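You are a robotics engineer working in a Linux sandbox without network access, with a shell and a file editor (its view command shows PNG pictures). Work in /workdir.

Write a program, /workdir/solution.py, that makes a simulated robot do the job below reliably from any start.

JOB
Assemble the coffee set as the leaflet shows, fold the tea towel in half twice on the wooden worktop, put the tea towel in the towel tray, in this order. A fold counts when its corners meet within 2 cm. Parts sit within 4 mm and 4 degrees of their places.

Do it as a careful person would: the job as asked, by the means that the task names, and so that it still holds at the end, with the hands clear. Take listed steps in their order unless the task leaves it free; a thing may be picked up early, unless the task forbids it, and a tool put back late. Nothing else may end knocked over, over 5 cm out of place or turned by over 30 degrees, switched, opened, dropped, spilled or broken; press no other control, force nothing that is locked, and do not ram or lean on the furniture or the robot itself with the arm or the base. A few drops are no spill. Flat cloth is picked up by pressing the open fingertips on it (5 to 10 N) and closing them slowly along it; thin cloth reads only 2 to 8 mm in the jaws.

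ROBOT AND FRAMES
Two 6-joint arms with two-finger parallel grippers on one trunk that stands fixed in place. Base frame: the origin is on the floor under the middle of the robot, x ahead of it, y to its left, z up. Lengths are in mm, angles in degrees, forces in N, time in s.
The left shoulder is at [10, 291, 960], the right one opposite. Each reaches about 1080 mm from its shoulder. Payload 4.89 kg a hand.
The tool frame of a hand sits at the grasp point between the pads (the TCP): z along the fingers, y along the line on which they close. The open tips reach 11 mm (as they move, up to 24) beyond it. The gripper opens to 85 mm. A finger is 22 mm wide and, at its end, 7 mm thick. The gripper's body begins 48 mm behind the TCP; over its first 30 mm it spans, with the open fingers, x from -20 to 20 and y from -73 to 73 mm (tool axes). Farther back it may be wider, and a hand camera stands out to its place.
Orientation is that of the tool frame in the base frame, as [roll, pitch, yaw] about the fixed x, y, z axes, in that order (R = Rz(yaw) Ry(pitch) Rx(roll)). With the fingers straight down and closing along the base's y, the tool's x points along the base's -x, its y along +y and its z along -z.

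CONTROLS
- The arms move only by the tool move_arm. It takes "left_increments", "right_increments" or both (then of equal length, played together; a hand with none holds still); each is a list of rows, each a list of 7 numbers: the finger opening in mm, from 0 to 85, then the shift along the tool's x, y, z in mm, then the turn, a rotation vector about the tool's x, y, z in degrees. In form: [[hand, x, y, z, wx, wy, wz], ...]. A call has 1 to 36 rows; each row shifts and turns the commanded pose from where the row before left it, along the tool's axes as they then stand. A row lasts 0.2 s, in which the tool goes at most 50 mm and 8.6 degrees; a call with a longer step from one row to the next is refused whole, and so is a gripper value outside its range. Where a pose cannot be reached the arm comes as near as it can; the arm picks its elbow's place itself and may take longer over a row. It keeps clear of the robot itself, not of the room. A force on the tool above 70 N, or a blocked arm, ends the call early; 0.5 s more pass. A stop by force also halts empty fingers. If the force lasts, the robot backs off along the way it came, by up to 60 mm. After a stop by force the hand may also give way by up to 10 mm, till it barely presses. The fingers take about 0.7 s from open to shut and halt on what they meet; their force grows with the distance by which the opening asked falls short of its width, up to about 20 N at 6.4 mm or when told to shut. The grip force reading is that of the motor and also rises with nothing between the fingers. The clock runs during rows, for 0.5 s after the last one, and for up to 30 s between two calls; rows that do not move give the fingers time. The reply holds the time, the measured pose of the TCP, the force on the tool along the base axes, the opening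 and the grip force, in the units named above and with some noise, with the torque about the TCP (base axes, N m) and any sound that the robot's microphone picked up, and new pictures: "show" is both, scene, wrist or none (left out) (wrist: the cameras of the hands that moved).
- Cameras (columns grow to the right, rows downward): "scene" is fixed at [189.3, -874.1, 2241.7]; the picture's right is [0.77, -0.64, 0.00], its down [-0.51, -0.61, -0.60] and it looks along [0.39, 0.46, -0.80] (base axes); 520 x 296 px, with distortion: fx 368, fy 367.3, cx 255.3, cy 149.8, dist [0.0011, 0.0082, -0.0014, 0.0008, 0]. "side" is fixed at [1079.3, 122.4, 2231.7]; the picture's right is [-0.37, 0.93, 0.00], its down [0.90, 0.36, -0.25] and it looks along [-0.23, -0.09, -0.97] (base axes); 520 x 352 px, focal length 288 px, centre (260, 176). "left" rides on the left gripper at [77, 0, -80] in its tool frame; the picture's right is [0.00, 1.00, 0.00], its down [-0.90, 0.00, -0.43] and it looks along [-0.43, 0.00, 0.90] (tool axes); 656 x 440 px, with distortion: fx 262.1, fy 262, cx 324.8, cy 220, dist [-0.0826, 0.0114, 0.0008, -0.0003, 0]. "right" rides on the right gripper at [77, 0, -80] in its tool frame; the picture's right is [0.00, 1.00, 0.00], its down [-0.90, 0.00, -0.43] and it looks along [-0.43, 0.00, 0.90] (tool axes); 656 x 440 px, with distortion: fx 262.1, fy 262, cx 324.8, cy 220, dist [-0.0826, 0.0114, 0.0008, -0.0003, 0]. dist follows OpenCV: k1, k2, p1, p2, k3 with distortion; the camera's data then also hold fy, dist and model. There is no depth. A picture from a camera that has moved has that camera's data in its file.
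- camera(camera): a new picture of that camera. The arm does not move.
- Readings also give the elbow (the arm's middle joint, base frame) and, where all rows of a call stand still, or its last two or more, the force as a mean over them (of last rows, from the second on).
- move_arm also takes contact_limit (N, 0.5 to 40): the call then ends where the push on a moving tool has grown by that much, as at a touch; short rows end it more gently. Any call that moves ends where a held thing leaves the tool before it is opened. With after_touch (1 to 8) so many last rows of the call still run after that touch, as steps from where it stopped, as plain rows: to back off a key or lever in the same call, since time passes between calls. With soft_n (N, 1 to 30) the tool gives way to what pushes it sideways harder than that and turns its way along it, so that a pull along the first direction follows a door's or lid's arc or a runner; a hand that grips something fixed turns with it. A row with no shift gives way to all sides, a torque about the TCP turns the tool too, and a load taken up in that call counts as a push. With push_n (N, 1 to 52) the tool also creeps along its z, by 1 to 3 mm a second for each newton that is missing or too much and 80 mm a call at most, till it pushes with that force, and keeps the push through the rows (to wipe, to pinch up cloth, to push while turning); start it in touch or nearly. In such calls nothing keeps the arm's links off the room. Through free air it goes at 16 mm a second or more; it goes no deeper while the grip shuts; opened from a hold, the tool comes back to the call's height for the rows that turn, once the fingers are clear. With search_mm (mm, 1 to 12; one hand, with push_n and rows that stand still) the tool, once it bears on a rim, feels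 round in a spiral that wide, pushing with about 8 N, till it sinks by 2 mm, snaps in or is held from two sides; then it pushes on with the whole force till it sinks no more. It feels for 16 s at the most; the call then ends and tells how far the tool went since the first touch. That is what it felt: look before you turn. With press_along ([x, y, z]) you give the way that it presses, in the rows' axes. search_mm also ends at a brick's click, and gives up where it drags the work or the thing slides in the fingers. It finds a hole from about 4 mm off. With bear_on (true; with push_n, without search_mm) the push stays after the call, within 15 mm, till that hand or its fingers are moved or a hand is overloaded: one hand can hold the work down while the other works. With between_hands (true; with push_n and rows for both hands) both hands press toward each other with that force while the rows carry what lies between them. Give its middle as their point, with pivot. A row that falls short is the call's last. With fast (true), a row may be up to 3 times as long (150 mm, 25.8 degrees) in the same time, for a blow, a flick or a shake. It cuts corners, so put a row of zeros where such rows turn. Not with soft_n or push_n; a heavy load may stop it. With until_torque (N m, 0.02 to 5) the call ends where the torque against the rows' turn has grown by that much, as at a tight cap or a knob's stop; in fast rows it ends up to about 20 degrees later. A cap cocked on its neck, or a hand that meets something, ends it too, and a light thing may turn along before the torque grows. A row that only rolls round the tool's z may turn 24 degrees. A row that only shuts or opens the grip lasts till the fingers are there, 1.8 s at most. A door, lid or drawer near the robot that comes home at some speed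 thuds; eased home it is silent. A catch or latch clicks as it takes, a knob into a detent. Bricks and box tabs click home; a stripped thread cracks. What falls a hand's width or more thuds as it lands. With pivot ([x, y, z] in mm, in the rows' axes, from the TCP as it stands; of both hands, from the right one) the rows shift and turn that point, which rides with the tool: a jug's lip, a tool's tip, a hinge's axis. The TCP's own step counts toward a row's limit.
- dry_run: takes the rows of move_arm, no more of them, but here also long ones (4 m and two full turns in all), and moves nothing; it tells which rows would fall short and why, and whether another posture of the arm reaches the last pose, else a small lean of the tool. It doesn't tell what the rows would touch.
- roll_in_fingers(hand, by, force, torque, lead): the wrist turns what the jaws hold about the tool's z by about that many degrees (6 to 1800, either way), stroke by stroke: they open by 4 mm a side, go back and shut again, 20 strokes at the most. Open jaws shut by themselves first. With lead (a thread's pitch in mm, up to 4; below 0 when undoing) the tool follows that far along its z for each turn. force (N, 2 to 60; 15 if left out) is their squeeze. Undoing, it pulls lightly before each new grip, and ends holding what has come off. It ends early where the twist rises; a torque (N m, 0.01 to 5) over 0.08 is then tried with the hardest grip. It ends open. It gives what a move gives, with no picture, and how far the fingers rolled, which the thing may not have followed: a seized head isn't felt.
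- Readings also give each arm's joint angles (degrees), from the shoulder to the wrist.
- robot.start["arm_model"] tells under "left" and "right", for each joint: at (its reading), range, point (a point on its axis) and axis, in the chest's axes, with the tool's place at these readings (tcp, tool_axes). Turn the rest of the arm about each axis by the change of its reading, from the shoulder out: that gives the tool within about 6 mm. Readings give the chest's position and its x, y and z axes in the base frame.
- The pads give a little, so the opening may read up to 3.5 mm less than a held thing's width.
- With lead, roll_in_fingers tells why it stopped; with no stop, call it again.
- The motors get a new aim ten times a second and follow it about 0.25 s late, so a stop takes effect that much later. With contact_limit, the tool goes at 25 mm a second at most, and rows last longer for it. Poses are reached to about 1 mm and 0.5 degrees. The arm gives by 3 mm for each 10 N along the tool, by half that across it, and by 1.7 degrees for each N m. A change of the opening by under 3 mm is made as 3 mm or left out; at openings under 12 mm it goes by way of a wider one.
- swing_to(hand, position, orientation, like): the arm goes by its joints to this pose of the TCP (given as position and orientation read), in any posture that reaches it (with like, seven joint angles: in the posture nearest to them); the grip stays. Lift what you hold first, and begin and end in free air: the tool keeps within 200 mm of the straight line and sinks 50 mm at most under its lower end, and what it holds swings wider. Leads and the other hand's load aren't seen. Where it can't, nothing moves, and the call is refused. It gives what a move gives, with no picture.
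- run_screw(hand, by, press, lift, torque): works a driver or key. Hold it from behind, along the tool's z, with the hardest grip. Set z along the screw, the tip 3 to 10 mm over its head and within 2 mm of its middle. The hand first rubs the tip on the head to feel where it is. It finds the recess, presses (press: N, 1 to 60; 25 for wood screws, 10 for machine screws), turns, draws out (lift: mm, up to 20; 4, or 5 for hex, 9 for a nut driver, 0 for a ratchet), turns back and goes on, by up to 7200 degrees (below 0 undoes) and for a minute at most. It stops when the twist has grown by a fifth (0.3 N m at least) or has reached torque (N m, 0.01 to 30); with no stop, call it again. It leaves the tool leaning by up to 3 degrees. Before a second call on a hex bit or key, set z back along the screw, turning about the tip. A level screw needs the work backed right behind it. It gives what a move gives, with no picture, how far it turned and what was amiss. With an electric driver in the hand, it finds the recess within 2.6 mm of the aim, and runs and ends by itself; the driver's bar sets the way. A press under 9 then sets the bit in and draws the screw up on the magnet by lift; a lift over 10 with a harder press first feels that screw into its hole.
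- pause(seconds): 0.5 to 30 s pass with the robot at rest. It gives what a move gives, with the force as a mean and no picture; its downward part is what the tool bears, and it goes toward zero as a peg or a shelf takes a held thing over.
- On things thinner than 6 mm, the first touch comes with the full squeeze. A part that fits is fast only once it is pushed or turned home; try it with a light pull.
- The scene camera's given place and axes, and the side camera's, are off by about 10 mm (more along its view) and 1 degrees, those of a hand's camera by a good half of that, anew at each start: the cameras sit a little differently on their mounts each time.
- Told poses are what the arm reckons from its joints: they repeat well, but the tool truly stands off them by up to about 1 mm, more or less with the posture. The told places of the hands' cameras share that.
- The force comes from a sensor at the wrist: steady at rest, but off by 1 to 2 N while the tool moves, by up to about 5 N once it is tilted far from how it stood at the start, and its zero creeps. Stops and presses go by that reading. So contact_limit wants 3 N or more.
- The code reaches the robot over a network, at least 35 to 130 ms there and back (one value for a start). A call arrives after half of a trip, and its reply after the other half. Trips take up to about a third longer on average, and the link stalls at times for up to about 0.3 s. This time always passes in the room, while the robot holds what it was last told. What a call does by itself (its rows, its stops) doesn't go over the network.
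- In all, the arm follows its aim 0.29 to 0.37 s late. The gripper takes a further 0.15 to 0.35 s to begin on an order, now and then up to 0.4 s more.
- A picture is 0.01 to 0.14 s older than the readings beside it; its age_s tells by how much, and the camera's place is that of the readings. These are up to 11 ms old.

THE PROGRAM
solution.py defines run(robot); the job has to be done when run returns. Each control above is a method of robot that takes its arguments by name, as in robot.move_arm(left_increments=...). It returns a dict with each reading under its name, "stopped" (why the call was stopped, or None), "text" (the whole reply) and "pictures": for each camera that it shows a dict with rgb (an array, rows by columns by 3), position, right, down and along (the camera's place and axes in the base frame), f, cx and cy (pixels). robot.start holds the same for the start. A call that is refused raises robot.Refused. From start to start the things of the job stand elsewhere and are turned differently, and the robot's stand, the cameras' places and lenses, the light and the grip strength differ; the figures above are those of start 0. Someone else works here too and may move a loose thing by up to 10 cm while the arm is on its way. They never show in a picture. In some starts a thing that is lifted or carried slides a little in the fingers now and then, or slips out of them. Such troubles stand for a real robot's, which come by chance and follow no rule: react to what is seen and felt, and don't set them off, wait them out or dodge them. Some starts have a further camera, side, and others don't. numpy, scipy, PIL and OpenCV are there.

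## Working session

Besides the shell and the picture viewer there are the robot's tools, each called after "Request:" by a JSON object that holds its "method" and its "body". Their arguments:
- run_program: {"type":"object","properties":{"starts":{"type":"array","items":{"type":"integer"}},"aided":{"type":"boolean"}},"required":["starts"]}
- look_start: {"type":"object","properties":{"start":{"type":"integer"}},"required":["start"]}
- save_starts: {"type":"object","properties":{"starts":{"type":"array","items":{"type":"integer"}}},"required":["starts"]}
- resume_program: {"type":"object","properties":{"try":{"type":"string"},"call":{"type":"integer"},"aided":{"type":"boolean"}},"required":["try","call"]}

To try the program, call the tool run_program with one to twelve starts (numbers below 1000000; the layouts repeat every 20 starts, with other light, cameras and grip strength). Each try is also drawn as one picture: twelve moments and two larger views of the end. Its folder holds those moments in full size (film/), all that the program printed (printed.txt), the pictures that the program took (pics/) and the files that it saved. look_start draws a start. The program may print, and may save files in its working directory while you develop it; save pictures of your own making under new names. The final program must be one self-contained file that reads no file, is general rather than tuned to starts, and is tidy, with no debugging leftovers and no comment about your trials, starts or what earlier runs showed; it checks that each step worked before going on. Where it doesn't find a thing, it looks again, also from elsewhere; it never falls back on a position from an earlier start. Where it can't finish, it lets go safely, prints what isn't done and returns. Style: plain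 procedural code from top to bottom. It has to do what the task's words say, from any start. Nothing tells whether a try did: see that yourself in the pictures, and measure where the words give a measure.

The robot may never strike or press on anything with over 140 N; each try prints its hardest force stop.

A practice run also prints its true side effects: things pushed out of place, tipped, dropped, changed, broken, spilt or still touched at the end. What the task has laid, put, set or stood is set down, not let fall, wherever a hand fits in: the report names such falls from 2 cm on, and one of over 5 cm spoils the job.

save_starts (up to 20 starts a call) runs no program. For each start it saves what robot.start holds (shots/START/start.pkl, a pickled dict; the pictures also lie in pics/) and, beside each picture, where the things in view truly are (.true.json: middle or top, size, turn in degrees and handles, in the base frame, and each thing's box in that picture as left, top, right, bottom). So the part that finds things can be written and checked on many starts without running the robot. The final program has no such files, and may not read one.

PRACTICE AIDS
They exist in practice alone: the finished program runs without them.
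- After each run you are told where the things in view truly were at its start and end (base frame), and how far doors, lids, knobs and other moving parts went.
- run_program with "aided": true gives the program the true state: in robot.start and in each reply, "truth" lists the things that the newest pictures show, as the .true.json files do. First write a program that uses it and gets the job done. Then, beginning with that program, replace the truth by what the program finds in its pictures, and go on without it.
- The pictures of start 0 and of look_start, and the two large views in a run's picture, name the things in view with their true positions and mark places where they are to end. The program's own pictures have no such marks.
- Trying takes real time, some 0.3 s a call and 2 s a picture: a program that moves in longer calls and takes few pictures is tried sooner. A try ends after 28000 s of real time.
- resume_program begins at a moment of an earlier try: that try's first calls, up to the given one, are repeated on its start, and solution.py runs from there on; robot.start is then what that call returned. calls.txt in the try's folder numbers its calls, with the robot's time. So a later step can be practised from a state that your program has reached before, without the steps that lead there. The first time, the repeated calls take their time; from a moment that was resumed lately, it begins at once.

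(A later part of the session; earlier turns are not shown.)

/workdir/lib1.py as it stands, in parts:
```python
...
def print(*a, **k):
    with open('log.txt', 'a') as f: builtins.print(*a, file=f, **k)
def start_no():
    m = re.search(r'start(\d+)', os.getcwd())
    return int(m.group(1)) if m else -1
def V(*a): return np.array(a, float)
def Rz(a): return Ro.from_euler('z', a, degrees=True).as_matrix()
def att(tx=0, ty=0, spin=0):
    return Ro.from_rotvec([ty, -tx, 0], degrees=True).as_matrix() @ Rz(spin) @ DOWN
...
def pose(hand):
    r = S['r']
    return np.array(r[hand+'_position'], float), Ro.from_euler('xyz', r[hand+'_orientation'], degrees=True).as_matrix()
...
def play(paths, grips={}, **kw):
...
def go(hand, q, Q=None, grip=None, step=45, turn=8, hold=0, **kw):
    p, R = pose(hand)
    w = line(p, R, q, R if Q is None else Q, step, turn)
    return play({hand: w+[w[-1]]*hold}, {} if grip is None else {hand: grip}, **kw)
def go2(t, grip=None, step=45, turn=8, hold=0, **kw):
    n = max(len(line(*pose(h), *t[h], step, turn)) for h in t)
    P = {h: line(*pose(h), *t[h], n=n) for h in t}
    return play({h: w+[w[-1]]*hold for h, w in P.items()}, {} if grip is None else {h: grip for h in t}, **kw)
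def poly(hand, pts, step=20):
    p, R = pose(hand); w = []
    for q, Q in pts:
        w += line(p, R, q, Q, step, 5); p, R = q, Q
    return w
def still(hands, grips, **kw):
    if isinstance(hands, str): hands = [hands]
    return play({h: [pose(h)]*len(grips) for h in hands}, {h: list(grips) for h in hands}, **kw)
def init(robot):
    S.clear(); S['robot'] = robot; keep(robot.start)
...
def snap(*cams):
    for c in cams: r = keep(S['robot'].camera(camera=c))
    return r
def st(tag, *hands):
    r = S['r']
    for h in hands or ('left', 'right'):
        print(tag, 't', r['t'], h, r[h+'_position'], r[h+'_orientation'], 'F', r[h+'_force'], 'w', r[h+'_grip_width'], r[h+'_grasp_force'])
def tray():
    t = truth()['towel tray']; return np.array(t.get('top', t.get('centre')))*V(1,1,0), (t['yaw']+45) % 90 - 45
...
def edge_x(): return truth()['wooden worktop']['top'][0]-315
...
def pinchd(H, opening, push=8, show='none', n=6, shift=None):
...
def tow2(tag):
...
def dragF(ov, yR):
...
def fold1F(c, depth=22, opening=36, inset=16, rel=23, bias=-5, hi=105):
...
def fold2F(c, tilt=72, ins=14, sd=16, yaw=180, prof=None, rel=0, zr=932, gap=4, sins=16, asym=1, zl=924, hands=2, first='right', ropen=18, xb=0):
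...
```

View /workdir/tmp/a.png

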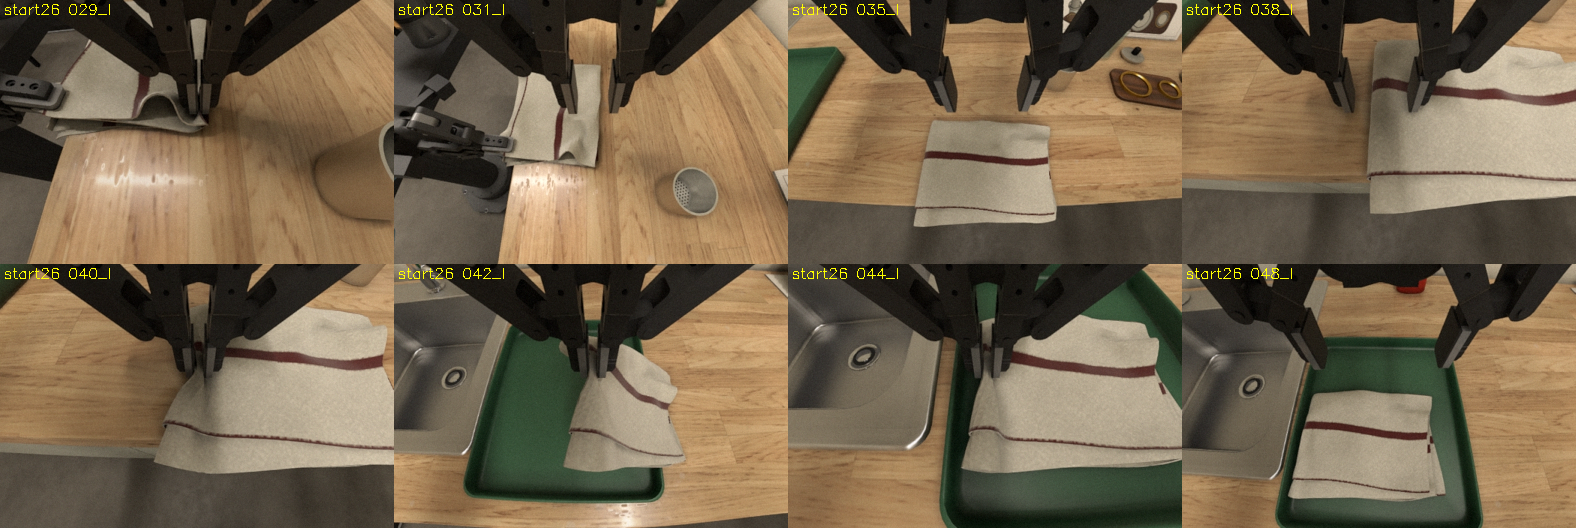

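```bash
cd /workdir; cat >> lib1.py <<'EOF'
def run_no(): return int(os.path.basename(os.getcwd())[:3])
def transferG(c, h=130, o3=44, d3=26, side=35, asym=0, tilt=0, push=8, zend=22, yend=97, low=0, xo=72):
    m = c.mean(0)
    p = V(m[0]+xo, m[1]+190, 911)
    A = lambda s: att(0, -tilt, s)
    def tp(p, s=0): return p - A(s)[:,2]*24, A(s)
    a = p+V(0, o3/2-d3, o3/2*np.sin(np.radians(tilt)))
    go('left', *tp(a+V(0,0,76)), grip=o3)
    go('left', *tp(a+V(0,0,6)), step=15, show='wrist')
    pinchd(['left'], o3, push=push, show='wrist', shift=V(0,-asym,0)); tow2('pinch3')
    tr, yaw = tray()
    p, Q = pose('left'); p = p+Q[:,2]*24
    T = lambda x, y, z: tr + Rz(yaw) @ V(x, y, 0) + V(0, 0, 910+z)
    u = Rz(yaw).T @ (p-tr)
    x = np.clip(u[0], -side, side)
    hd = -np.degrees(np.arctan2(x-u[0], 200))
    pts = [tp(p+V(0,0,30)), tp(T(u[0]+0.3*(x-u[0]),u[1],h), hd/2), tp(T(x,u[1]+90,h), hd/2), tp(T(x,max(u[1]+140,-130),h), yaw), tp(T(x,-40,h), yaw)]
    play({'left': poly('left', pts, 15)}, show='wrist'); tow2('rim')
    pts = [tp(T(x,50,(h+30)/2), yaw), tp(T(x,yend,zend), yaw)]
    if low == 1: pts = [tp(T(x,yend+10,h*0.8), yaw), tp(T(x,yend,zend), yaw)]
    if low == 2: pts = [tp(T(x,30,40), yaw), tp(T(x,yend,zend), yaw)]
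    play({'left': poly('left', pts, 12)}, show='wrist'); tow2('laid')
    still(['left'], [24])
    go('left', pose('left')[0]+V(0,0,120), step=20)
    go('left', V(tr[0], tr[1], 1070), att(), grip=85, show='wrist'); tow2('end')
EOF
cat > body.py <<'EOF'
def run(robot):
    init(robot)
    v = run_no()-18
    kw = [dict(o3=36, d3=16), dict(asym=1), dict(low=1), dict(o3=50, d3=36), dict(h=70), dict(o3=40, d3=18, asym=1, h=90, low=1)][v]
    print('# variant', v, kw)
    try:
        snap('scene')
        transferG(tow2('fold2'), **kw)
    except Exception as e: print('# end', repr(e))
EOF
cat lib1.py body.py > solution.py; python3 -c "import solution"
```

```text
(no output)
```

Request:
{"method": "resume_program", "body": {"try": "017_start26", "call": 26, "aided": true}}

```text
start 26: the program ran to its end; ended at 110 s after 10 calls; force stops 0; side effects: none; picture: runs/018_start26/film.png
truly, at the start (base frame, mm): serving board middle [795.0, -364.0, 916.0], turned -99.0 degrees; tasting glass middle [906.0, -289.0, 945.0], turned -164.0 degrees; filter saucer middle [816.0, -512.0, 919.0], turned 9.0 degrees; filter chamber middle [808.0, -159.0, 936.0], turned 131.0 degrees; filter press middle [692.0, -501.0, 931.0], turned 27.0 degrees; filter lid middle [898.0, -374.0, 923.0], turned -174.0 degrees; milk pot middle [658.0, -427.0, 932.0], turned -5.0 degrees; tea towel middle [870.0, 101.0, 911.0], its own corners [[712.0, -104.0, 911.0], [1013.0, -107.0, 911.0], [1022.0, 296.0, 911.0], [721.0, 298.0, 911.0]], 100% lying open; wooden worktop top [890.0, -9.0, 910.0], turned -90.0 degrees; towel tray top [762.0, 459.0, 914.0], turned -91.0 degrees
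truly, at the end (base frame, mm): serving board middle [795.0, -364.0, 916.0], turned -99.0 degrees; tasting glass middle [906.0, -289.0, 945.0], turned -164.0 degrees; filter saucer middle [816.0, -512.0, 919.0], turned 9.0 degrees; filter chamber middle [808.0, -159.0, 936.0], turned 131.0 degrees; filter press middle [692.0, -501.0, 931.0], turned 27.0 degrees; filter lid middle [898.0, -374.0, 923.0], turned -174.0 degrees; milk pot middle [658.0, -427.0, 932.0], turned -5.0 degrees; tea towel middle [727.0, 471.0, 918.0], its own corners [[651.0, 367.0, 916.0], [652.0, 373.0, 927.0], [654.0, 375.0, 924.0], [654.0, 389.0, 927.0]], 26% lying open; wooden worktop top [890.0, -9.0, 910.0], turned -90.0 degrees; towel tray top [762.0, 459.0, 914.0], turned -91.0 degrees; towel tray middle [762.0, 459.0, 925.0], turned -91.0 degrees; washing-up liquid middle [1120.0, 380.0, 1022.0], turned -90.0 degrees
truly, parts that move: top sink unit drawer slides from 0 (shut) to 475 (open) mm: 0 at the start, 0 to 0 on the way, 0 at the end; second sink unit drawer slides from 0 (shut) to 475 (open) mm: 0 at the start, 0 to 0 on the way, 0 at the end; third sink unit drawer slides from 0 (shut) to 475 (open) mm: 0 at the start, 0 to 0 on the way, 0 at the end
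```

```bash
cd /workdir; ls runs | tail -2; cat runs/018*/log.txt
```

```text
017_start86
018_start26
# variant 0 {'o3': 36, 'd3': 16}
# fold2 c0(-13,-117,-9) c1(-3,+5,3) c2(-4,+6,4) c3(+3,+8,9) top 30 max 9
pinch t 92.3 left [633.0, 79.2, 936.7] [-179.8, 0.3, -179.9] F [0.2, 1.1, 7.7] w 4.8 7.6
# pinch3 c0(-13,-105,-12) c1(-4,+4,1) c2(-6,+6,2) c3(-2,+13,7) top 27 max 13
# rim c0(79,280,1) c1(+5,+1,11) c2(+4,+3,13) c3(+4,+13,19) top 138 max 14
# laid c0(76,367,5) c1(+1,+5,17) c2(+3,+8,14) c3(+4,+21,16) top 34 max 21
# end c0(76,367,6) c1(+1,+6,17) c2(+3,+8,14) c3(+3,+22,17) top 29 max 22
```

```bash
cd /workdir; cat tmp/lay2.py | head -20; python3 - <<'EOF'
import json,glob,numpy as np
for s in range(20):
    T={}
    for f in glob.glob(f'shots/{s}/pics/*.true.json'):
        d=json.load(open(f))
        for t in (d if isinstance(d,list) else d.get('things',d)): T[t['name']]=t
    names=['serving board','tasting glass','filter saucer','filter chamber','filter press','filter lid','milk pot']
    out=[]
    for n in names:
        t=T.get(n)
        if t is None: out.append('   --    '); continue
        c=t.get('centre',t.get('middle')); out.append('%4d,%4d'%(c[0],c[1]))
    b=T['serving board']; tw=np.array(T['tea towel']['own_corners']); tr=T.get('towel tray')
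    print('%2d'%s,' | '.join(out),'byaw %4d'%b['yaw'],'tw',tw[0][:2].astype(int),'tray',np.array(tr.get('top',tr.get('centre')))[:2].astype(int) if tr else None)
EOF
```

```text
import json,glob,numpy as np,cv2,pickle
def truth(s):
    T={}
    for f in glob.glob(f'/workdir/shots/{s}/pics/*.true.json'):
        d=json.load(open(f))
        for t in (d if isinstance(d,list) else d.get('things',d.get('truth',[]))): T[t['name']]=t
    return T
if __name__=='__main__':
  tiles=[]
  for s in range(20):
    T=truth(s)
    im=np.full((260,480,3),255,np.uint8)
    P=lambda x,y:(int((800-y)/3),int((1250-x)/3))
    def rect(c,sz,yaw,col):
        a=np.radians(yaw);u=np.array([np.cos(a),np.sin(a)]);v=np.array([-u[1],u[0]])
        pts=[P(*(np.array(c[:2])+i*u*sz[0]/2+j*v*sz[1]/2)) for i,j in[(1,1),(1,-1),(-1,-1),(-1,1)]]
        cv2.polylines(im,[np.array(pts)],True,col)
    for k,t in T.items():
        if k=='tea towel': cv2.polylines(im,[np.array([P(*c[:2]) for c in t['own_corners']])],True,(0,0,255))
        elif 'top' in t: rect(t['top'],t['size'],t['yaw'],(0,140,0) if 'tray' in k else (150,150,150))
 0  790,-372 |  705,-215 |  912,-424 |  664,-522 |  765,-549 |  666,-414 |  814,-162 byaw  -84 tw [ 720 -110] tray [823 460]
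 1  823,-336 |  685,-167 |  814,-481 |  874,-136 |  677,-425 |  600,-231 |  695,-351 byaw  -90 tw [650 -93] tray [769 494]
 2  737,-395 |  905,-456 |  837,-570 |  891,-311 |  638,-535 |  624,-246 |  862,-215 byaw  -85 tw [ 659 -161] tray [803 401]
 3  835,-463 |  868, -94 |  651,-368 |  810,-204 |  876,-298 |  718,-151 |  781,-290 byaw    2 tw [712 -54] tray [860 504]
 4  862,-352 |  890,-250 |  842,-479 |  887,-138 |  650,-429 |  696,-191 |  673,-327 byaw    1 tw [ 712 -104] tray [819 444]
 5  729,-168 |  831,-256 |  742,-406 |  880,-356 |  879,-472 |  631,-369 |  641,-143 byaw   91 tw [712 -54] tray [758 507]
 6  795,-364 |  906,-289 |  816,-512 |  808,-159 |  692,-501 |  898,-374 |  658,-427 byaw  -99 tw [ 712 -104] tray [762 459]
 7  767,-365 |  894,-133 |  898,-448 |  754, -94 |  663,-223 |  648,-435 |  893,-236 byaw  -86 tw [712 -54] tray [760 500]
 8  720,-336 |  823,-106 |  891,-313 |  715,-121 |  844,-462 |  711,-478 |  610,-330 byaw -104 tw [708 -71] tray [751 505]
 9  855,-398 |  760,-509 |  895,-539 |  901,-257 |  717,-391 |  714, -83 |  715,-301 byaw  175 tw [ 762 -104] tray [811 447]
10  695,-313 |  918, -99 |  846,-463 |  758,-105 |  634, -61 |  658,-443 |  921,-305 byaw -161 tw [712 -54] tray [801 493]
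11  774,-339 |  921,-200 |  703,-496 |  835,-170 |  745,-215 |  911,-497 |  920,-386 byaw  169 tw [ 762 -104] tray [885 462]
12  812,-280 |  778, -41 |  865,-449 |  740,-156 |  654,-181 |  668,-410 |  867,-163 byaw   22 tw [712  -4] tray [817 559]
13  799,-251 |  903,-361 |  790,-469 |  778,-105 |  686,-384 |  679,-490 |  647,-221 byaw  -87 tw [712 -54] tray [814 500]
14  869,-322 |  921,-117 |  792,-478 |  743,-117 |  687,-474 |  698,-381 |  654,-306 byaw   18 tw [708 -58] tray [766 503]
15  884,-240 |  661,-336 |  879,-547 |  902,-427 |  779,-416 |  757,-214 |  671,-425 byaw  105 tw [ 712 -104] tray [777 450]
16  785,-325 |  774,-141 |  907,-285 |  865,-118 |  909,-457 |  680,-467 |  667,-373 byaw  -90 tw [712 -54] tray [792 507]
17  713,-225 |  886, -93 |  901,-411 |  842,-212 |  685,-405 |  778,-366 |  779, -64 byaw  112 tw [723 -19] tray [765 560]
18  778,-326 |  663, -98 |  889,-464 |  826,-136 |  895,-220 |  649,-459 |  693,-182 byaw  173 tw [712 -54] tray [782 502]
19  785,-225 |  671,-168 |  747,-374 |  635,-273 |  911,-156 |  894,-321 |  837, -81 byaw  -90 tw [749  34] tray [797 598]
```

```bash
cd /workdir; cat >> lib1.py <<'EOF'
def transferH(c, gy=100, tilt=72, t2=45, top=215, zend=22, gap=4, drag=25, opn=18):
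    E = edge_x()
    m = c.mean(0)
    A = lambda t, s=0: Rz(s) @ att(t, 0, -90)
    tp = lambda p, t, s=0: (p-24*A(t, s)[:,2], A(t, s))
    a = V(E-gap, m[1]+gy, 914)
    z = A(tilt)[:,2]
    go2({'right': (V(400,-450,1100), att(30)), 'left': tp(a+V(-70,100,130), tilt)}, grip=50)
    go('left', *tp(a-z*45, tilt), show='wrist')
    go('left', *tp(a, tilt), step=10, contact_limit=6, show='wrist')
    still(['left'], [36, 24, 12, 0, 0, 0], show='wrist'); st('pinch', 'left'); tow2('pinch3')
    tr, yaw = tray()
    T = lambda x, y, z: tr + Rz(yaw) @ V(x, y, 0) + V(0, 0, 910+z)
    y = gy-100
    pts = [tp(a+V(0,0,30), tilt), tp(a+V(40,0,110), 50), tp(a+V(90,0,top), 20)]
    play({'left': poly('left', pts, 15)}, show='both'); tow2('hang')
    x1 = 75+drag
    pts = [tp(T(x1-20,y,top), 20, yaw)]
    play({'left': poly('left', pts, 22)+[pts[-1]]*3}, show='both'); tow2('rim')
    pts = [tp(T(x1-10,y,165), 20, yaw), tp(T(x1-50,y,125), 28, yaw), tp(T(x1-130,y,50), t2, yaw), tp(T(-70,y,zend), t2, yaw)]
    play({'left': poly('left', pts, 12)}, show='both'); tow2('laid')
    still(['left'], [opn])
    p, Q = pose('left')
    play({'left': poly('left', [(p-Q[:,2]*25-Rz(yaw)@V(8,0,0), Q), (p-Q[:,2]*90, Q)], 10)})
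    go('left', V(tr[0], tr[1], 1070), att(), grip=85, show='wrist'); tow2('end')
EOF
cat > body.py <<'EOF'
TRI = [(0,0),(0.03,14),(0.25,85),(0.5,125),(0.75,75),(0.9,24),(1,0)]
def run(robot):
    init(robot)
    v = (start_no()//20) % 12
    f, kw = [(transferG, dict(asym=1)), (transferG, dict(low=1)), (transferG, dict(o3=50, d3=36)), (transferG, dict(h=70)), (transferG, dict(o3=40, d3=22, asym=1, h=90, low=1)),
      (transferG, dict(tilt=25, o3=44, d3=28)), (transferG, dict(o3=56, d3=40, asym=1, low=1)),
      (transferH, dict(gy=100)), (transferH, dict(gy=70)), (transferH, dict(gy=40, top=240)), (transferH, dict(gy=70, t2=30)), (transferH, dict(gy=85, t2=55, drag=10))][v]
    print('# variant', v, f.__name__, kw)
    try:
        c = dragF(29, -110)
        c = fold1F(c, bias=-1)
        c = fold2F(c, prof=TRI, first='left', rel=-2)
        if np.linalg.norm(c[0]-c[3]) < 80: f(c, **kw)
    except Exception as e: print('# end', repr(e))
EOF
cat lib1.py body.py > solution.py; python3 -c "import solution"
```

```text
(no output)
```

Request:
{"method": "run_program", "body": {"starts": [15,35,55,75,95,115,135,155,175,195,215,235], "aided": true}}

```text
start 15: the program ran to its end; ended at 107 s after 36 calls; force stops 0; side effects: none; picture: runs/019_start15/film.png
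truly, at the start (base frame, mm): serving board middle [884.0, -240.0, 916.0], turned 105.0 degrees; tasting glass middle [661.0, -336.0, 945.0], turned 40.0 degrees; filter saucer middle [879.0, -547.0, 919.0], turned -64.0 degrees; filter chamber middle [902.0, -427.0, 936.0], turned -100.0 degrees; filter press middle [779.0, -416.0, 930.0], turned -161.0 degrees; filter lid middle [757.0, -214.0, 923.0], turned 54.0 degrees; milk pot middle [671.0, -425.0, 932.0], turned 17.0 degrees; tea towel middle [870.0, 101.0, 911.0], its own corners [[712.0, -104.0, 911.0], [1013.0, -107.0, 911.0], [1022.0, 296.0, 911.0], [721.0, 298.0, 911.0]], 100% lying open; wooden worktop top [890.0, -9.0, 910.0], turned -90.0 degrees; towel tray top [777.0, 450.0, 914.0], turned -93.0 degrees; towel tray middle [777.0, 450.0, 925.0], turned -93.0 degrees
truly, at the end (base frame, mm): serving board middle [884.0, -240.0, 916.0], turned 105.0 degrees; tasting glass middle [661.0, -336.0, 945.0], turned 40.0 degrees; filter saucer middle [879.0, -547.0, 919.0], turned -64.0 degrees; filter chamber middle [902.0, -427.0, 936.0], turned -100.0 degrees; filter press middle [779.0, -416.0, 930.0], turned -161.0 degrees; filter lid middle [757.0, -214.0, 923.0], turned 54.0 degrees; milk pot middle [671.0, -425.0, 932.0], turned 17.0 degrees; tea towel middle [748.0, 476.0, 919.0], its own corners [[673.0, 376.0, 915.0], [677.0, 379.0, 926.0], [682.0, 374.0, 924.0], [681.0, 384.0, 927.0]], 26% lying open; wooden worktop top [890.0, -9.0, 910.0], turned -90.0 degrees; towel tray top [777.0, 451.0, 914.0], turned -93.0 degrees; towel tray middle [777.0, 451.0, 925.0], turned -93.0 degrees; washing-up liquid middle [1120.0, 380.0, 1022.0], turned -90.0 degrees
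truly, parts that move: top sink unit drawer slides from 0 (shut) to 475 (open) mm: 0 at the start, 0 to 0 on the way, 0 at the end; second sink unit drawer slides from 0 (shut) to 475 (open) mm: 0 at the start, 0 to 0 on the way, 0 at the end; third sink unit drawer slides from 0 (shut) to 475 (open) mm: 0 at the start, 0 to 0 on the way, 0 at the end

start 35: the program ran to its end; ended at 102 s after 36 calls; force stops 0; side effects: none; picture: runs/019_start35/film.png
truly, at the start (base frame, mm): serving board middle [884.0, -240.0, 916.0], turned 105.0 degrees; tasting glass middle [661.0, -336.0, 945.0], turned 40.0 degrees; filter saucer middle [879.0, -547.0, 919.0], turned -64.0 degrees; filter chamber middle [902.0, -427.0, 936.0], turned -100.0 degrees; filter press middle [779.0, -416.0, 930.0], turned -161.0 degrees; filter lid middle [757.0, -214.0, 923.0], turned 54.0 degrees; milk pot middle [671.0, -425.0, 932.0], turned 17.0 degrees; tea towel middle [870.0, 101.0, 911.0], its own corners [[712.0, -104.0, 911.0], [1013.0, -107.0, 911.0], [1022.0, 296.0, 911.0], [721.0, 298.0, 911.0]], 100% lying open; wooden worktop top [890.0, -9.0, 910.0], turned -90.0 degrees; towel tray top [777.0, 450.0, 914.0], turned -93.0 degrees
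truly, at the end (base frame, mm): serving board middle [884.0, -240.0, 916.0], turned 105.0 degrees; tasting glass middle [661.0, -336.0, 945.0], turned 40.0 degrees; filter saucer middle [879.0, -547.0, 919.0], turned -64.0 degrees; filter chamber middle [902.0, -427.0, 936.0], turned -100.0 degrees; filter press middle [779.0, -416.0, 930.0], turned -161.0 degrees; filter lid middle [757.0, -214.0, 923.0], turned 54.0 degrees; milk pot middle [671.0, -425.0, 932.0], turned 17.0 degrees; tea towel middle [747.0, 516.0, 924.0], its own corners [[654.0, 442.0, 915.0], [663.0, 454.0, 926.0], [665.0, 454.0, 928.0], [674.0, 457.0, 927.0]], 19% lying open; wooden worktop top [890.0, -9.0, 910.0], turned -90.0 degrees; towel tray top [777.0, 451.0, 914.0], turned -93.0 degrees; towel tray middle [777.0, 451.0, 925.0], turned -93.0 degrees; washing-up liquid middle [1120.0, 380.0, 1022.0], turned -90.0 degrees
truly, parts that move: top sink unit drawer slides from 0 (shut) to 475 (open) mm: 0 at the start, 0 to 0 on the way, 0 at the end; second sink unit drawer slides from 0 (shut) to 475 (open) mm: 0 at the start, 0 to 0 on the way, 0 at the end; third sink unit drawer slides from 0 (shut) to 475 (open) mm: 0 at the start, 0 to 0 on the way, 0 at the end

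start 55: the program ran to its end; ended at 99 s after 36 calls; force stops 0; side effects: none; picture: runs/019_start55/film.png
truly, at the start (base frame, mm): serving board middle [884.0, -240.0, 916.0], turned 105.0 degrees; tasting glass middle [661.0, -336.0, 945.0], turned 40.0 degrees; filter saucer middle [879.0, -547.0, 919.0], turned -64.0 degrees; filter chamber middle [902.0, -427.0, 936.0], turned -100.0 degrees; filter press middle [779.0, -416.0, 930.0], turned -161.0 degrees; filter lid middle [757.0, -214.0, 923.0], turned 54.0 degrees; milk pot middle [671.0, -425.0, 932.0], turned 17.0 degrees; tea towel middle [870.0, 101.0, 911.0], its own corners [[712.0, -104.0, 911.0], [1013.0, -107.0, 911.0], [1022.0, 296.0, 911.0], [721.0, 298.0, 911.0]], 100% lying open; wooden worktop top [890.0, -9.0, 910.0], turned -90.0 degrees; towel tray top [777.0, 450.0, 914.0], turned -93.0 degrees
truly, at the end (base frame, mm): serving board middle [884.0, -240.0, 916.0], turned 105.0 degrees; tasting glass middle [661.0, -336.0, 945.0], turned 40.0 degrees; filter saucer middle [879.0, -547.0, 919.0], turned -64.0 degrees; filter chamber middle [902.0, -427.0, 936.0], turned -100.0 degrees; filter press middle [779.0, -416.0, 930.0], turned -161.0 degrees; filter lid middle [757.0, -214.0, 923.0], turned 54.0 degrees; milk pot middle [671.0, -425.0, 932.0], turned 17.0 degrees; tea towel middle [747.0, 478.0, 919.0], its own corners [[678.0, 374.0, 915.0], [680.0, 378.0, 926.0], [678.0, 379.0, 928.0], [675.0, 394.0, 930.0]], 26% lying open; wooden worktop top [890.0, -9.0, 910.0], turned -90.0 degrees; towel tray top [777.0, 451.0, 914.0], turned -93.0 degrees; towel tray middle [777.0, 451.0, 925.0], turned -93.0 degrees; washing-up liquid middle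 [1120.0, 380.0, 1022.0], turned -90.0 degrees
truly, parts that move: top sink unit drawer slides from 0 (shut) to 475 (open) mm: 0 at the start, 0 to 0 on the way, 0 at the end; second sink unit drawer slides from 0 (shut) to 475 (open) mm: 0 at the start, 0 to 0 on the way, 0 at the end; third sink unit drawer slides from 0 (shut) to 475 (open) mm: 0 at the start, 0 to 0 on the way, 0 at the end

start 75: the program ran to its end; ended at 95 s after 35 calls; force stops 0; side effects: none; picture: runs/019_start75/film.png
truly, at the start (base frame, mm): serving board middle [884.0, -240.0, 916.0], turned 105.0 degrees; tasting glass middle [661.0, -336.0, 945.0], turned 40.0 degrees; filter saucer middle [879.0, -547.0, 919.0], turned -64.0 degrees; filter chamber middle [902.0, -427.0, 936.0], turned -100.0 degrees; filter press middle [779.0, -416.0, 930.0], turned -161.0 degrees; filter lid middle [757.0, -214.0, 923.0], turned 54.0 degrees; milk pot middle [671.0, -425.0, 932.0], turned 17.0 degrees; tea towel middle [870.0, 101.0, 911.0], its own corners [[712.0, -104.0, 911.0], [1013.0, -107.0, 911.0], [1022.0, 296.0, 911.0], [721.0, 298.0, 911.0]], 100% lying open; wooden worktop top [890.0, -9.0, 910.0], turned -90.0 degrees; towel tray top [777.0, 450.0, 914.0], turned -93.0 degrees
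truly, at the end (base frame, mm): serving board middle [884.0, -240.0, 916.0], turned 105.0 degrees; tasting glass middle [661.0, -336.0, 945.0], turned 40.0 degrees; filter saucer middle [879.0, -547.0, 919.0], turned -64.0 degrees; filter chamber middle [902.0, -427.0, 936.0], turned -100.0 degrees; filter press middle [779.0, -416.0, 930.0], turned -161.0 degrees; filter lid middle [757.0, -214.0, 923.0], turned 54.0 degrees; milk pot middle [671.0, -425.0, 932.0], turned 17.0 degrees; tea towel middle [752.0, 473.0, 919.0], its own corners [[671.0, 373.0, 916.0], [675.0, 382.0, 926.0], [680.0, 375.0, 919.0], [682.0, 386.0, 925.0]], 26% lying open; wooden worktop top [890.0, -9.0, 910.0], turned -90.0 degrees; towel tray top [777.0, 451.0, 914.0], turned -93.0 degrees; towel tray middle [777.0, 451.0, 925.0], turned -93.0 degrees; washing-up liquid middle [1120.0, 380.0, 1022.0], turned -90.0 degrees
truly, parts that move: top sink unit drawer slides from 0 (shut) to 475 (open) mm: 0 at the start, 0 to 0 on the way, 0 at the end; second sink unit drawer slides from 0 (shut) to 475 (open) mm: 0 at the start, 0 to 0 on the way, 0 at the end; third sink unit drawer slides from 0 (shut) to 475 (open) mm: 0 at the start, 0 to 0 on the way, 0 at the end

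start 95: the program ran to its end; ended at 94 s after 35 calls; force stops 0; side effects: none; picture: runs/019_start95/film.png
truly, at the start (base frame, mm): serving board middle [884.0, -240.0, 916.0], turned 105.0 degrees; tasting glass middle [661.0, -336.0, 945.0], turned 40.0 degrees; filter saucer middle [879.0, -547.0, 919.0], turned -64.0 degrees; filter chamber middle [902.0, -427.0, 936.0], turned -100.0 degrees; filter press middle [779.0, -416.0, 930.0], turned -161.0 degrees; filter lid middle [757.0, -214.0, 923.0], turned 54.0 degrees; milk pot middle [671.0, -425.0, 932.0], turned 17.0 degrees; tea towel middle [870.0, 101.0, 911.0], its own corners [[712.0, -104.0, 911.0], [1013.0, -107.0, 911.0], [1022.0, 296.0, 911.0], [721.0, 298.0, 911.0]], 100% lying open; wooden worktop top [890.0, -9.0, 910.0], turned -90.0 degrees; towel tray top [777.0, 450.0, 914.0], turned -93.0 degrees; towel tray middle [777.0, 450.0, 925.0], turned -93.0 degrees
truly, at the end (base frame, mm): serving board middle [884.0, -240.0, 916.0], turned 105.0 degrees; tasting glass middle [661.0, -336.0, 945.0], turned 40.0 degrees; filter saucer middle [879.0, -547.0, 919.0], turned -64.0 degrees; filter chamber middle [902.0, -427.0, 936.0], turned -100.0 degrees; filter press middle [779.0, -416.0, 930.0], turned -161.0 degrees; filter lid middle [757.0, -214.0, 923.0], turned 54.0 degrees; milk pot middle [671.0, -425.0, 932.0], turned 17.0 degrees; tea towel middle [746.0, 497.0, 921.0], its own corners [[655.0, 415.0, 915.0], [661.0, 413.0, 926.0], [665.0, 409.0, 920.0], [671.0, 422.0, 926.0]], 24% lying open; wooden worktop top [890.0, -9.0, 910.0], turned -90.0 degrees; towel tray top [777.0, 450.0, 914.0], turned -93.0 degrees; towel tray middle [777.0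, 450.0, 925.0], turned -93.0 degrees; washing-up liquid middle [1120.0, 380.0, 1022.0], turned -90.0 degrees
truly, parts that move: top sink unit drawer slides from 0 (shut) to 475 (open) mm: 0 at the start, 0 to 0 on the way, 0 at the end; second sink unit drawer slides from 0 (shut) to 475 (open) mm: 0 at the start, 0 to 0 on the way, 0 at the end; third sink unit drawer slides from 0 (shut) to 475 (open) mm: 0 at the start, 0 to 0 on the way, 0 at the end

start 115: the program ran to its end; ended at 113 s after 35 calls; force stops 0; side effects: none; picture: runs/019_start115/film.png
truly, at the start (base frame, mm): serving board middle [884.0, -240.0, 916.0], turned 105.0 degrees; tasting glass middle [661.0, -336.0, 945.0], turned 40.0 degrees; filter saucer middle [879.0, -547.0, 919.0], turned -64.0 degrees; filter chamber middle [902.0, -427.0, 936.0], turned -100.0 degrees; filter press middle [779.0, -416.0, 930.0], turned -161.0 degrees; filter lid middle [757.0, -214.0, 923.0], turned 54.0 degrees; milk pot middle [671.0, -425.0, 932.0], turned 17.0 degrees; tea towel middle [870.0, 101.0, 911.0], its own corners [[712.0, -104.0, 911.0], [1013.0, -107.0, 911.0], [1022.0, 296.0, 911.0], [721.0, 298.0, 911.0]], 100% lying open; wooden worktop top [890.0, -9.0, 910.0], turned -90.0 degrees; towel tray top [777.0, 450.0, 914.0], turned -93.0 degrees
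truly, at the end (base frame, mm): serving board middle [884.0, -240.0, 916.0], turned 105.0 degrees; tasting glass middle [661.0, -336.0, 945.0], turned 40.0 degrees; filter saucer middle [879.0, -547.0, 919.0], turned -64.0 degrees; filter chamber middle [902.0, -427.0, 936.0], turned -100.0 degrees; filter press middle [779.0, -416.0, 930.0], turned -161.0 degrees; filter lid middle [757.0, -214.0, 923.0], turned 54.0 degrees; milk pot middle [671.0, -425.0, 932.0], turned 17.0 degrees; tea towel middle [746.0, 468.0, 918.0], its own corners [[667.0, 368.0, 915.0], [675.0, 369.0, 927.0], [673.0, 372.0, 928.0], [669.0, 388.0, 929.0]], 26% lying open; wooden worktop top [890.0, -9.0, 910.0], turned -90.0 degrees; towel tray top [776.0, 458.0, 914.0], turned -94.0 degrees; towel tray middle [776.0, 458.0, 925.0], turned -94.0 degrees; washing-up liquid middle [1120.0, 380.0, 1022.0], turned -90.0 degrees
truly, parts that move: top sink unit drawer slides from 0 (shut) to 475 (open) mm: 0 at the start, 0 to 0 on the way, 0 at the end; second sink unit drawer slides from 0 (shut) to 475 (open) mm: 0 at the start, 0 to 0 on the way, 0 at the end; third sink unit drawer slides from 0 (shut) to 475 (open) mm: 0 at the start, 0 to 0 on the way, 0 at the end

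start 135: the program ran to its end; ended at 96 s after 36 calls; force stops 0; side effects: none; picture: runs/019_start135/film.png
truly, at the start (base frame, mm): serving board middle [884.0, -240.0, 916.0], turned 105.0 degrees; tasting glass middle [661.0, -336.0, 945.0], turned 40.0 degrees; filter saucer middle [879.0, -547.0, 919.0], turned -64.0 degrees; filter chamber middle [902.0, -427.0, 936.0], turned -100.0 degrees; filter press middle [779.0, -416.0, 930.0], turned -161.0 degrees; filter lid middle [757.0, -214.0, 923.0], turned 54.0 degrees; milk pot middle [671.0, -425.0, 932.0], turned 17.0 degrees; tea towel middle [870.0, 101.0, 911.0], its own corners [[712.0, -104.0, 911.0], [1013.0, -107.0, 911.0], [1022.0, 296.0, 911.0], [721.0, 298.0, 911.0]], 100% lying open; wooden worktop top [890.0, -9.0, 910.0], turned -90.0 degrees; towel tray top [777.0, 450.0, 914.0], turned -93.0 degrees
truly, at the end (base frame, mm): serving board middle [884.0, -240.0, 916.0], turned 105.0 degrees; tasting glass middle [661.0, -336.0, 945.0], turned 40.0 degrees; filter saucer middle [879.0, -547.0, 919.0], turned -64.0 degrees; filter chamber middle [902.0, -427.0, 936.0], turned -100.0 degrees; filter press middle [779.0, -416.0, 930.0], turned -161.0 degrees; filter lid middle [757.0, -214.0, 923.0], turned 54.0 degrees; milk pot middle [671.0, -425.0, 932.0], turned 17.0 degrees; tea towel middle [754.0, 526.0, 925.0], its own corners [[671.0, 461.0, 915.0], [674.0, 464.0, 926.0], [676.0, 456.0, 922.0], [683.0, 458.0, 925.0]], 18% lying open; wooden worktop top [890.0, -9.0, 910.0], turned -90.0 degrees; towel tray top [777.0, 451.0, 914.0], turned -93.0 degrees; towel tray middle [777.0, 451.0, 925.0], turned -93.0 degrees; washing-up liquid middle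 [1120.0, 380.0, 1022.0], turned -90.0 degrees
truly, parts that move: top sink unit drawer slides from 0 (shut) to 475 (open) mm: 0 at the start, 0 to 0 on the way, 0 at the end; second sink unit drawer slides from 0 (shut) to 475 (open) mm: 0 at the start, 0 to 0 on the way, 0 at the end; third sink unit drawer slides from 0 (shut) to 475 (open) mm: 0 at the start, 0 to 0 on the way, 0 at the end

start 155: the program ran to its end; ended at 111 s after 36 calls; force stops 0; side effects: none; picture: runs/019_start155/film.png
truly, at the start (base frame, mm): serving board middle [884.0, -240.0, 916.0], turned 105.0 degrees; tasting glass middle [661.0, -336.0, 945.0], turned 40.0 degrees; filter saucer middle [879.0, -547.0, 919.0], turned -64.0 degrees; filter chamber middle [902.0, -427.0, 936.0], turned -100.0 degrees; filter press middle [779.0, -416.0, 930.0], turned -161.0 degrees; filter lid middle [757.0, -214.0, 923.0], turned 54.0 degrees; milk pot middle [671.0, -425.0, 932.0], turned 17.0 degrees; tea towel middle [870.0, 101.0, 911.0], its own corners [[712.0, -104.0, 911.0], [1013.0, -107.0, 911.0], [1022.0, 296.0, 911.0], [721.0, 298.0, 911.0]], 100% lying open; wooden worktop top [890.0, -9.0, 910.0], turned -90.0 degrees; towel tray top [777.0, 450.0, 914.0], turned -93.0 degrees
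truly, at the end (base frame, mm): serving board middle [884.0, -240.0, 916.0], turned 105.0 degrees; tasting glass middle [661.0, -336.0, 945.0], turned 40.0 degrees; filter saucer middle [879.0, -547.0, 919.0], turned -64.0 degrees; filter chamber middle [902.0, -427.0, 936.0], turned -100.0 degrees; filter press middle [779.0, -416.0, 930.0], turned -161.0 degrees; filter lid middle [757.0, -214.0, 923.0], turned 54.0 degrees; milk pot middle [671.0, -425.0, 932.0], turned 17.0 degrees; tea towel middle [820.0, 383.0, 933.0], its own corners [[806.0, 305.0, 953.0], [775.0, 436.0, 915.0], [904.0, 268.0, 927.0], [925.0, 294.0, 911.0]], 23% lying open; wooden worktop top [890.0, -9.0, 910.0], turned -90.0 degrees; towel tray top [777.0, 450.0, 914.0], turned -93.0 degrees; towel tray middle [777.0, 450.0, 925.0], turned -93.0 degrees; washing-up liquid middle [1120.0, 380.0, 1022.0], turned -90.0 degrees
truly, parts that move: top sink unit drawer slides from 0 (shut) to 475 (open) mm: 0 at the start, 0 to 0 on the way, 0 at the end; second sink unit drawer slides from 0 (shut) to 475 (open) mm: 0 at the start, 0 to 0 on the way, 0 at the end; third sink unit drawer slides from 0 (shut) to 475 (open) mm: 0 at the start, 0 to 0 on the way, 0 at the end

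start 175: the program ran to its end; ended at 110 s after 36 calls; force stops 0; side effects: none; picture: runs/019_start175/film.png
truly, at the start (base frame, mm): serving board middle [884.0, -240.0, 916.0], turned 105.0 degrees; tasting glass middle [661.0, -336.0, 945.0], turned 40.0 degrees; filter saucer middle [879.0, -547.0, 919.0], turned -64.0 degrees; filter chamber middle [902.0, -427.0, 936.0], turned -100.0 degrees; filter press middle [779.0, -416.0, 930.0], turned -161.0 degrees; filter lid middle [757.0, -214.0, 923.0], turned 54.0 degrees; milk pot middle [671.0, -425.0, 932.0], turned 17.0 degrees; tea towel middle [870.0, 101.0, 911.0], its own corners [[712.0, -104.0, 911.0], [1013.0, -107.0, 911.0], [1022.0, 296.0, 911.0], [721.0, 298.0, 911.0]], 100% lying open; wooden worktop top [890.0, -9.0, 910.0], turned -90.0 degrees; towel tray top [777.0, 450.0, 914.0], turned -93.0 degrees; towel tray middle [777.0, 450.0, 925.0], turned -93.0 degrees
truly, at the end (base frame, mm): serving board middle [884.0, -240.0, 916.0], turned 105.0 degrees; tasting glass middle [661.0, -336.0, 945.0], turned 40.0 degrees; filter saucer middle [879.0, -547.0, 919.0], turned -64.0 degrees; filter chamber middle [902.0, -427.0, 936.0], turned -100.0 degrees; filter press middle [779.0, -416.0, 930.0], turned -161.0 degrees; filter lid middle [757.0, -214.0, 923.0], turned 54.0 degrees; milk pot middle [671.0, -425.0, 932.0], turned 17.0 degrees; tea towel middle [773.0, 424.0, 927.0], its own corners [[695.0, 353.0, 915.0], [696.0, 353.0, 926.0], [694.0, 354.0, 927.0], [699.0, 360.0, 931.0]], 17% lying open; wooden worktop top [890.0, -9.0, 910.0], turned -90.0 degrees; towel tray top [777.0, 450.0, 914.0], turned -93.0 degrees; towel tray middle [777.0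, 450.0, 925.0], turned -93.0 degrees; washing-up liquid middle [1120.0, 380.0, 1022.0], turned -90.0 degrees
truly, parts that move: top sink unit drawer slides from 0 (shut) to 475 (open) mm: 0 at the start, 0 to 0 on the way, 0 at the end; second sink unit drawer slides from 0 (shut) to 475 (open) mm: 0 at the start, 0 to 0 on the way, 0 at the end; third sink unit drawer slides from 0 (shut) to 475 (open) mm: 0 at the start, 0 to 0 on the way, 0 at the end

start 195: the program ran to its end; ended at 116 s after 36 calls; force stops 0; side effects: none; picture: runs/019_start195/film.png
truly, at the start (base frame, mm): serving board middle [884.0, -240.0, 916.0], turned 105.0 degrees; tasting glass middle [661.0, -336.0, 945.0], turned 40.0 degrees; filter saucer middle [879.0, -547.0, 919.0], turned -64.0 degrees; filter chamber middle [902.0, -427.0, 936.0], turned -100.0 degrees; filter press middle [779.0, -416.0, 930.0], turned -161.0 degrees; filter lid middle [757.0, -214.0, 923.0], turned 54.0 degrees; milk pot middle [671.0, -425.0, 932.0], turned 17.0 degrees; tea towel middle [870.0, 101.0, 911.0], its own corners [[712.0, -104.0, 911.0], [1013.0, -107.0, 911.0], [1022.0, 296.0, 911.0], [721.0, 298.0, 911.0]], 100% lying open; wooden worktop top [890.0, -9.0, 910.0], turned -90.0 degrees; towel tray top [777.0, 450.0, 914.0], turned -93.0 degrees
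truly, at the end (base frame, mm): serving board middle [884.0, -240.0, 916.0], turned 105.0 degrees; tasting glass middle [661.0, -336.0, 945.0], turned 40.0 degrees; filter saucer middle [879.0, -547.0, 919.0], turned -64.0 degrees; filter chamber middle [902.0, -427.0, 936.0], turned -100.0 degrees; filter press middle [779.0, -416.0, 930.0], turned -161.0 degrees; filter lid middle [757.0, -214.0, 923.0], turned 54.0 degrees; milk pot middle [671.0, -425.0, 932.0], turned 17.0 degrees; tea towel middle [779.0, 407.0, 925.0], its own corners [[686.0, 361.0, 915.0], [688.0, 360.0, 925.0], [692.0, 354.0, 921.0], [703.0, 355.0, 923.0]], 15% lying open; wooden worktop top [890.0, -9.0, 910.0], turned -90.0 degrees; towel tray top [777.0, 450.0, 914.0], turned -93.0 degrees; towel tray middle [777.0, 450.0, 925.0], turned -93.0 degrees; washing-up liquid middle [1120.0, 380.0, 1022.0], turned -90.0 degrees
truly, parts that move: top sink unit drawer slides from 0 (shut) to 475 (open) mm: 0 at the start, 0 to 0 on the way, 0 at the end; second sink unit drawer slides from 0 (shut) to 475 (open) mm: 0 at the start, 0 to 0 on the way, 0 at the end; third sink unit drawer slides from 0 (shut) to 475 (open) mm: 0 at the start, 0 to 0 on the way, 0 at the end

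start 215: the program ran to its end; ended at 104 s after 36 calls; force stops 0; side effects: none; picture: runs/019_start215/film.png
truly, at the start (base frame, mm): serving board middle [884.0, -240.0, 916.0], turned 105.0 degrees; tasting glass middle [661.0, -336.0, 945.0], turned 40.0 degrees; filter saucer middle [879.0, -547.0, 919.0], turned -64.0 degrees; filter chamber middle [902.0, -427.0, 936.0], turned -100.0 degrees; filter press middle [779.0, -416.0, 930.0], turned -161.0 degrees; filter lid middle [757.0, -214.0, 923.0], turned 54.0 degrees; milk pot middle [671.0, -425.0, 932.0], turned 17.0 degrees; tea towel middle [870.0, 101.0, 911.0], its own corners [[712.0, -104.0, 911.0], [1013.0, -107.0, 911.0], [1022.0, 296.0, 911.0], [721.0, 298.0, 911.0]], 100% lying open; wooden worktop top [890.0, -9.0, 910.0], turned -90.0 degrees; towel tray top [777.0, 450.0, 914.0], turned -93.0 degrees
truly, at the end (base frame, mm): serving board middle [884.0, -240.0, 916.0], turned 105.0 degrees; tasting glass middle [661.0, -336.0, 945.0], turned 40.0 degrees; filter saucer middle [879.0, -547.0, 919.0], turned -64.0 degrees; filter chamber middle [902.0, -427.0, 936.0], turned -100.0 degrees; filter press middle [779.0, -416.0, 930.0], turned -161.0 degrees; filter lid middle [757.0, -214.0, 923.0], turned 54.0 degrees; milk pot middle [671.0, -425.0, 932.0], turned 17.0 degrees; tea towel middle [774.0, 423.0, 924.0], its own corners [[687.0, 357.0, 915.0], [692.0, 356.0, 925.0], [694.0, 356.0, 925.0], [703.0, 361.0, 927.0]], 17% lying open; wooden worktop top [890.0, -9.0, 910.0], turned -90.0 degrees; towel tray top [777.0, 450.0, 914.0], turned -93.0 degrees; towel tray middle [777.0, 450.0, 925.0], turned -93.0 degrees; washing-up liquid middle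 [1120.0, 380.0, 1022.0], turned -90.0 degrees
truly, parts that move: top sink unit drawer slides from 0 (shut) to 475 (open) mm: 0 at the start, 0 to 0 on the way, 0 at the end; second sink unit drawer slides from 0 (shut) to 475 (open) mm: 0 at the start, 0 to 0 on the way, 0 at the end; third sink unit drawer slides from 0 (shut) to 475 (open) mm: 0 at the start, 0 to 0 on the way, 0 at the end

start 235: the program ran to its end; ended at 111 s after 36 calls; force stops 0; side effects: none; picture: runs/019_start235/film.png
truly, at the start (base frame, mm): serving board middle [884.0, -240.0, 916.0], turned 105.0 degrees; tasting glass middle [661.0, -336.0, 945.0], turned 40.0 degrees; filter saucer middle [879.0, -547.0, 919.0], turned -64.0 degrees; filter chamber middle [902.0, -427.0, 936.0], turned -100.0 degrees; filter press middle [779.0, -416.0, 930.0], turned -161.0 degrees; filter lid middle [757.0, -214.0, 923.0], turned 54.0 degrees; milk pot middle [671.0, -425.0, 932.0], turned 17.0 degrees; tea towel middle [870.0, 101.0, 911.0], its own corners [[712.0, -104.0, 911.0], [1013.0, -107.0, 911.0], [1022.0, 296.0, 911.0], [721.0, 298.0, 911.0]], 100% lying open; wooden worktop top [890.0, -9.0, 910.0], turned -90.0 degrees; towel tray top [777.0, 450.0, 914.0], turned -93.0 degrees
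truly, at the end (base frame, mm): serving board middle [884.0, -240.0, 916.0], turned 105.0 degrees; tasting glass middle [661.0, -336.0, 945.0], turned 40.0 degrees; filter saucer middle [879.0, -547.0, 919.0], turned -64.0 degrees; filter chamber middle [902.0, -427.0, 936.0], turned -100.0 degrees; filter press middle [779.0, -416.0, 930.0], turned -161.0 degrees; filter lid middle [757.0, -214.0, 923.0], turned 54.0 degrees; milk pot middle [671.0, -425.0, 932.0], turned 17.0 degrees; tea towel middle [746.0, 436.0, 927.0], its own corners [[647.0, 411.0, 920.0], [653.0, 400.0, 915.0], [661.0, 399.0, 916.0], [683.0, 364.0, 915.0]], 20% lying open; wooden worktop top [890.0, -9.0, 910.0], turned -90.0 degrees; towel tray top [744.0, 451.0, 914.0], turned -94.0 degrees; towel tray middle [744.0, 451.0, 925.0], turned -94.0 degrees; washing-up liquid middle [1120.0, 380.0, 1022.0], turned -90.0 degrees
truly, parts that move: top sink unit drawer slides from 0 (shut) to 475 (open) mm: 0 at the start, 0 to 0 on the way, 0 at the end; second sink unit drawer slides from 0 (shut) to 475 (open) mm: 0 at the start, 0 to 0 on the way, 0 at the end; third sink unit drawer slides from 0 (shut) to 475 (open) mm: 0 at the start, 0 to 0 on the way, 0 at the end
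```

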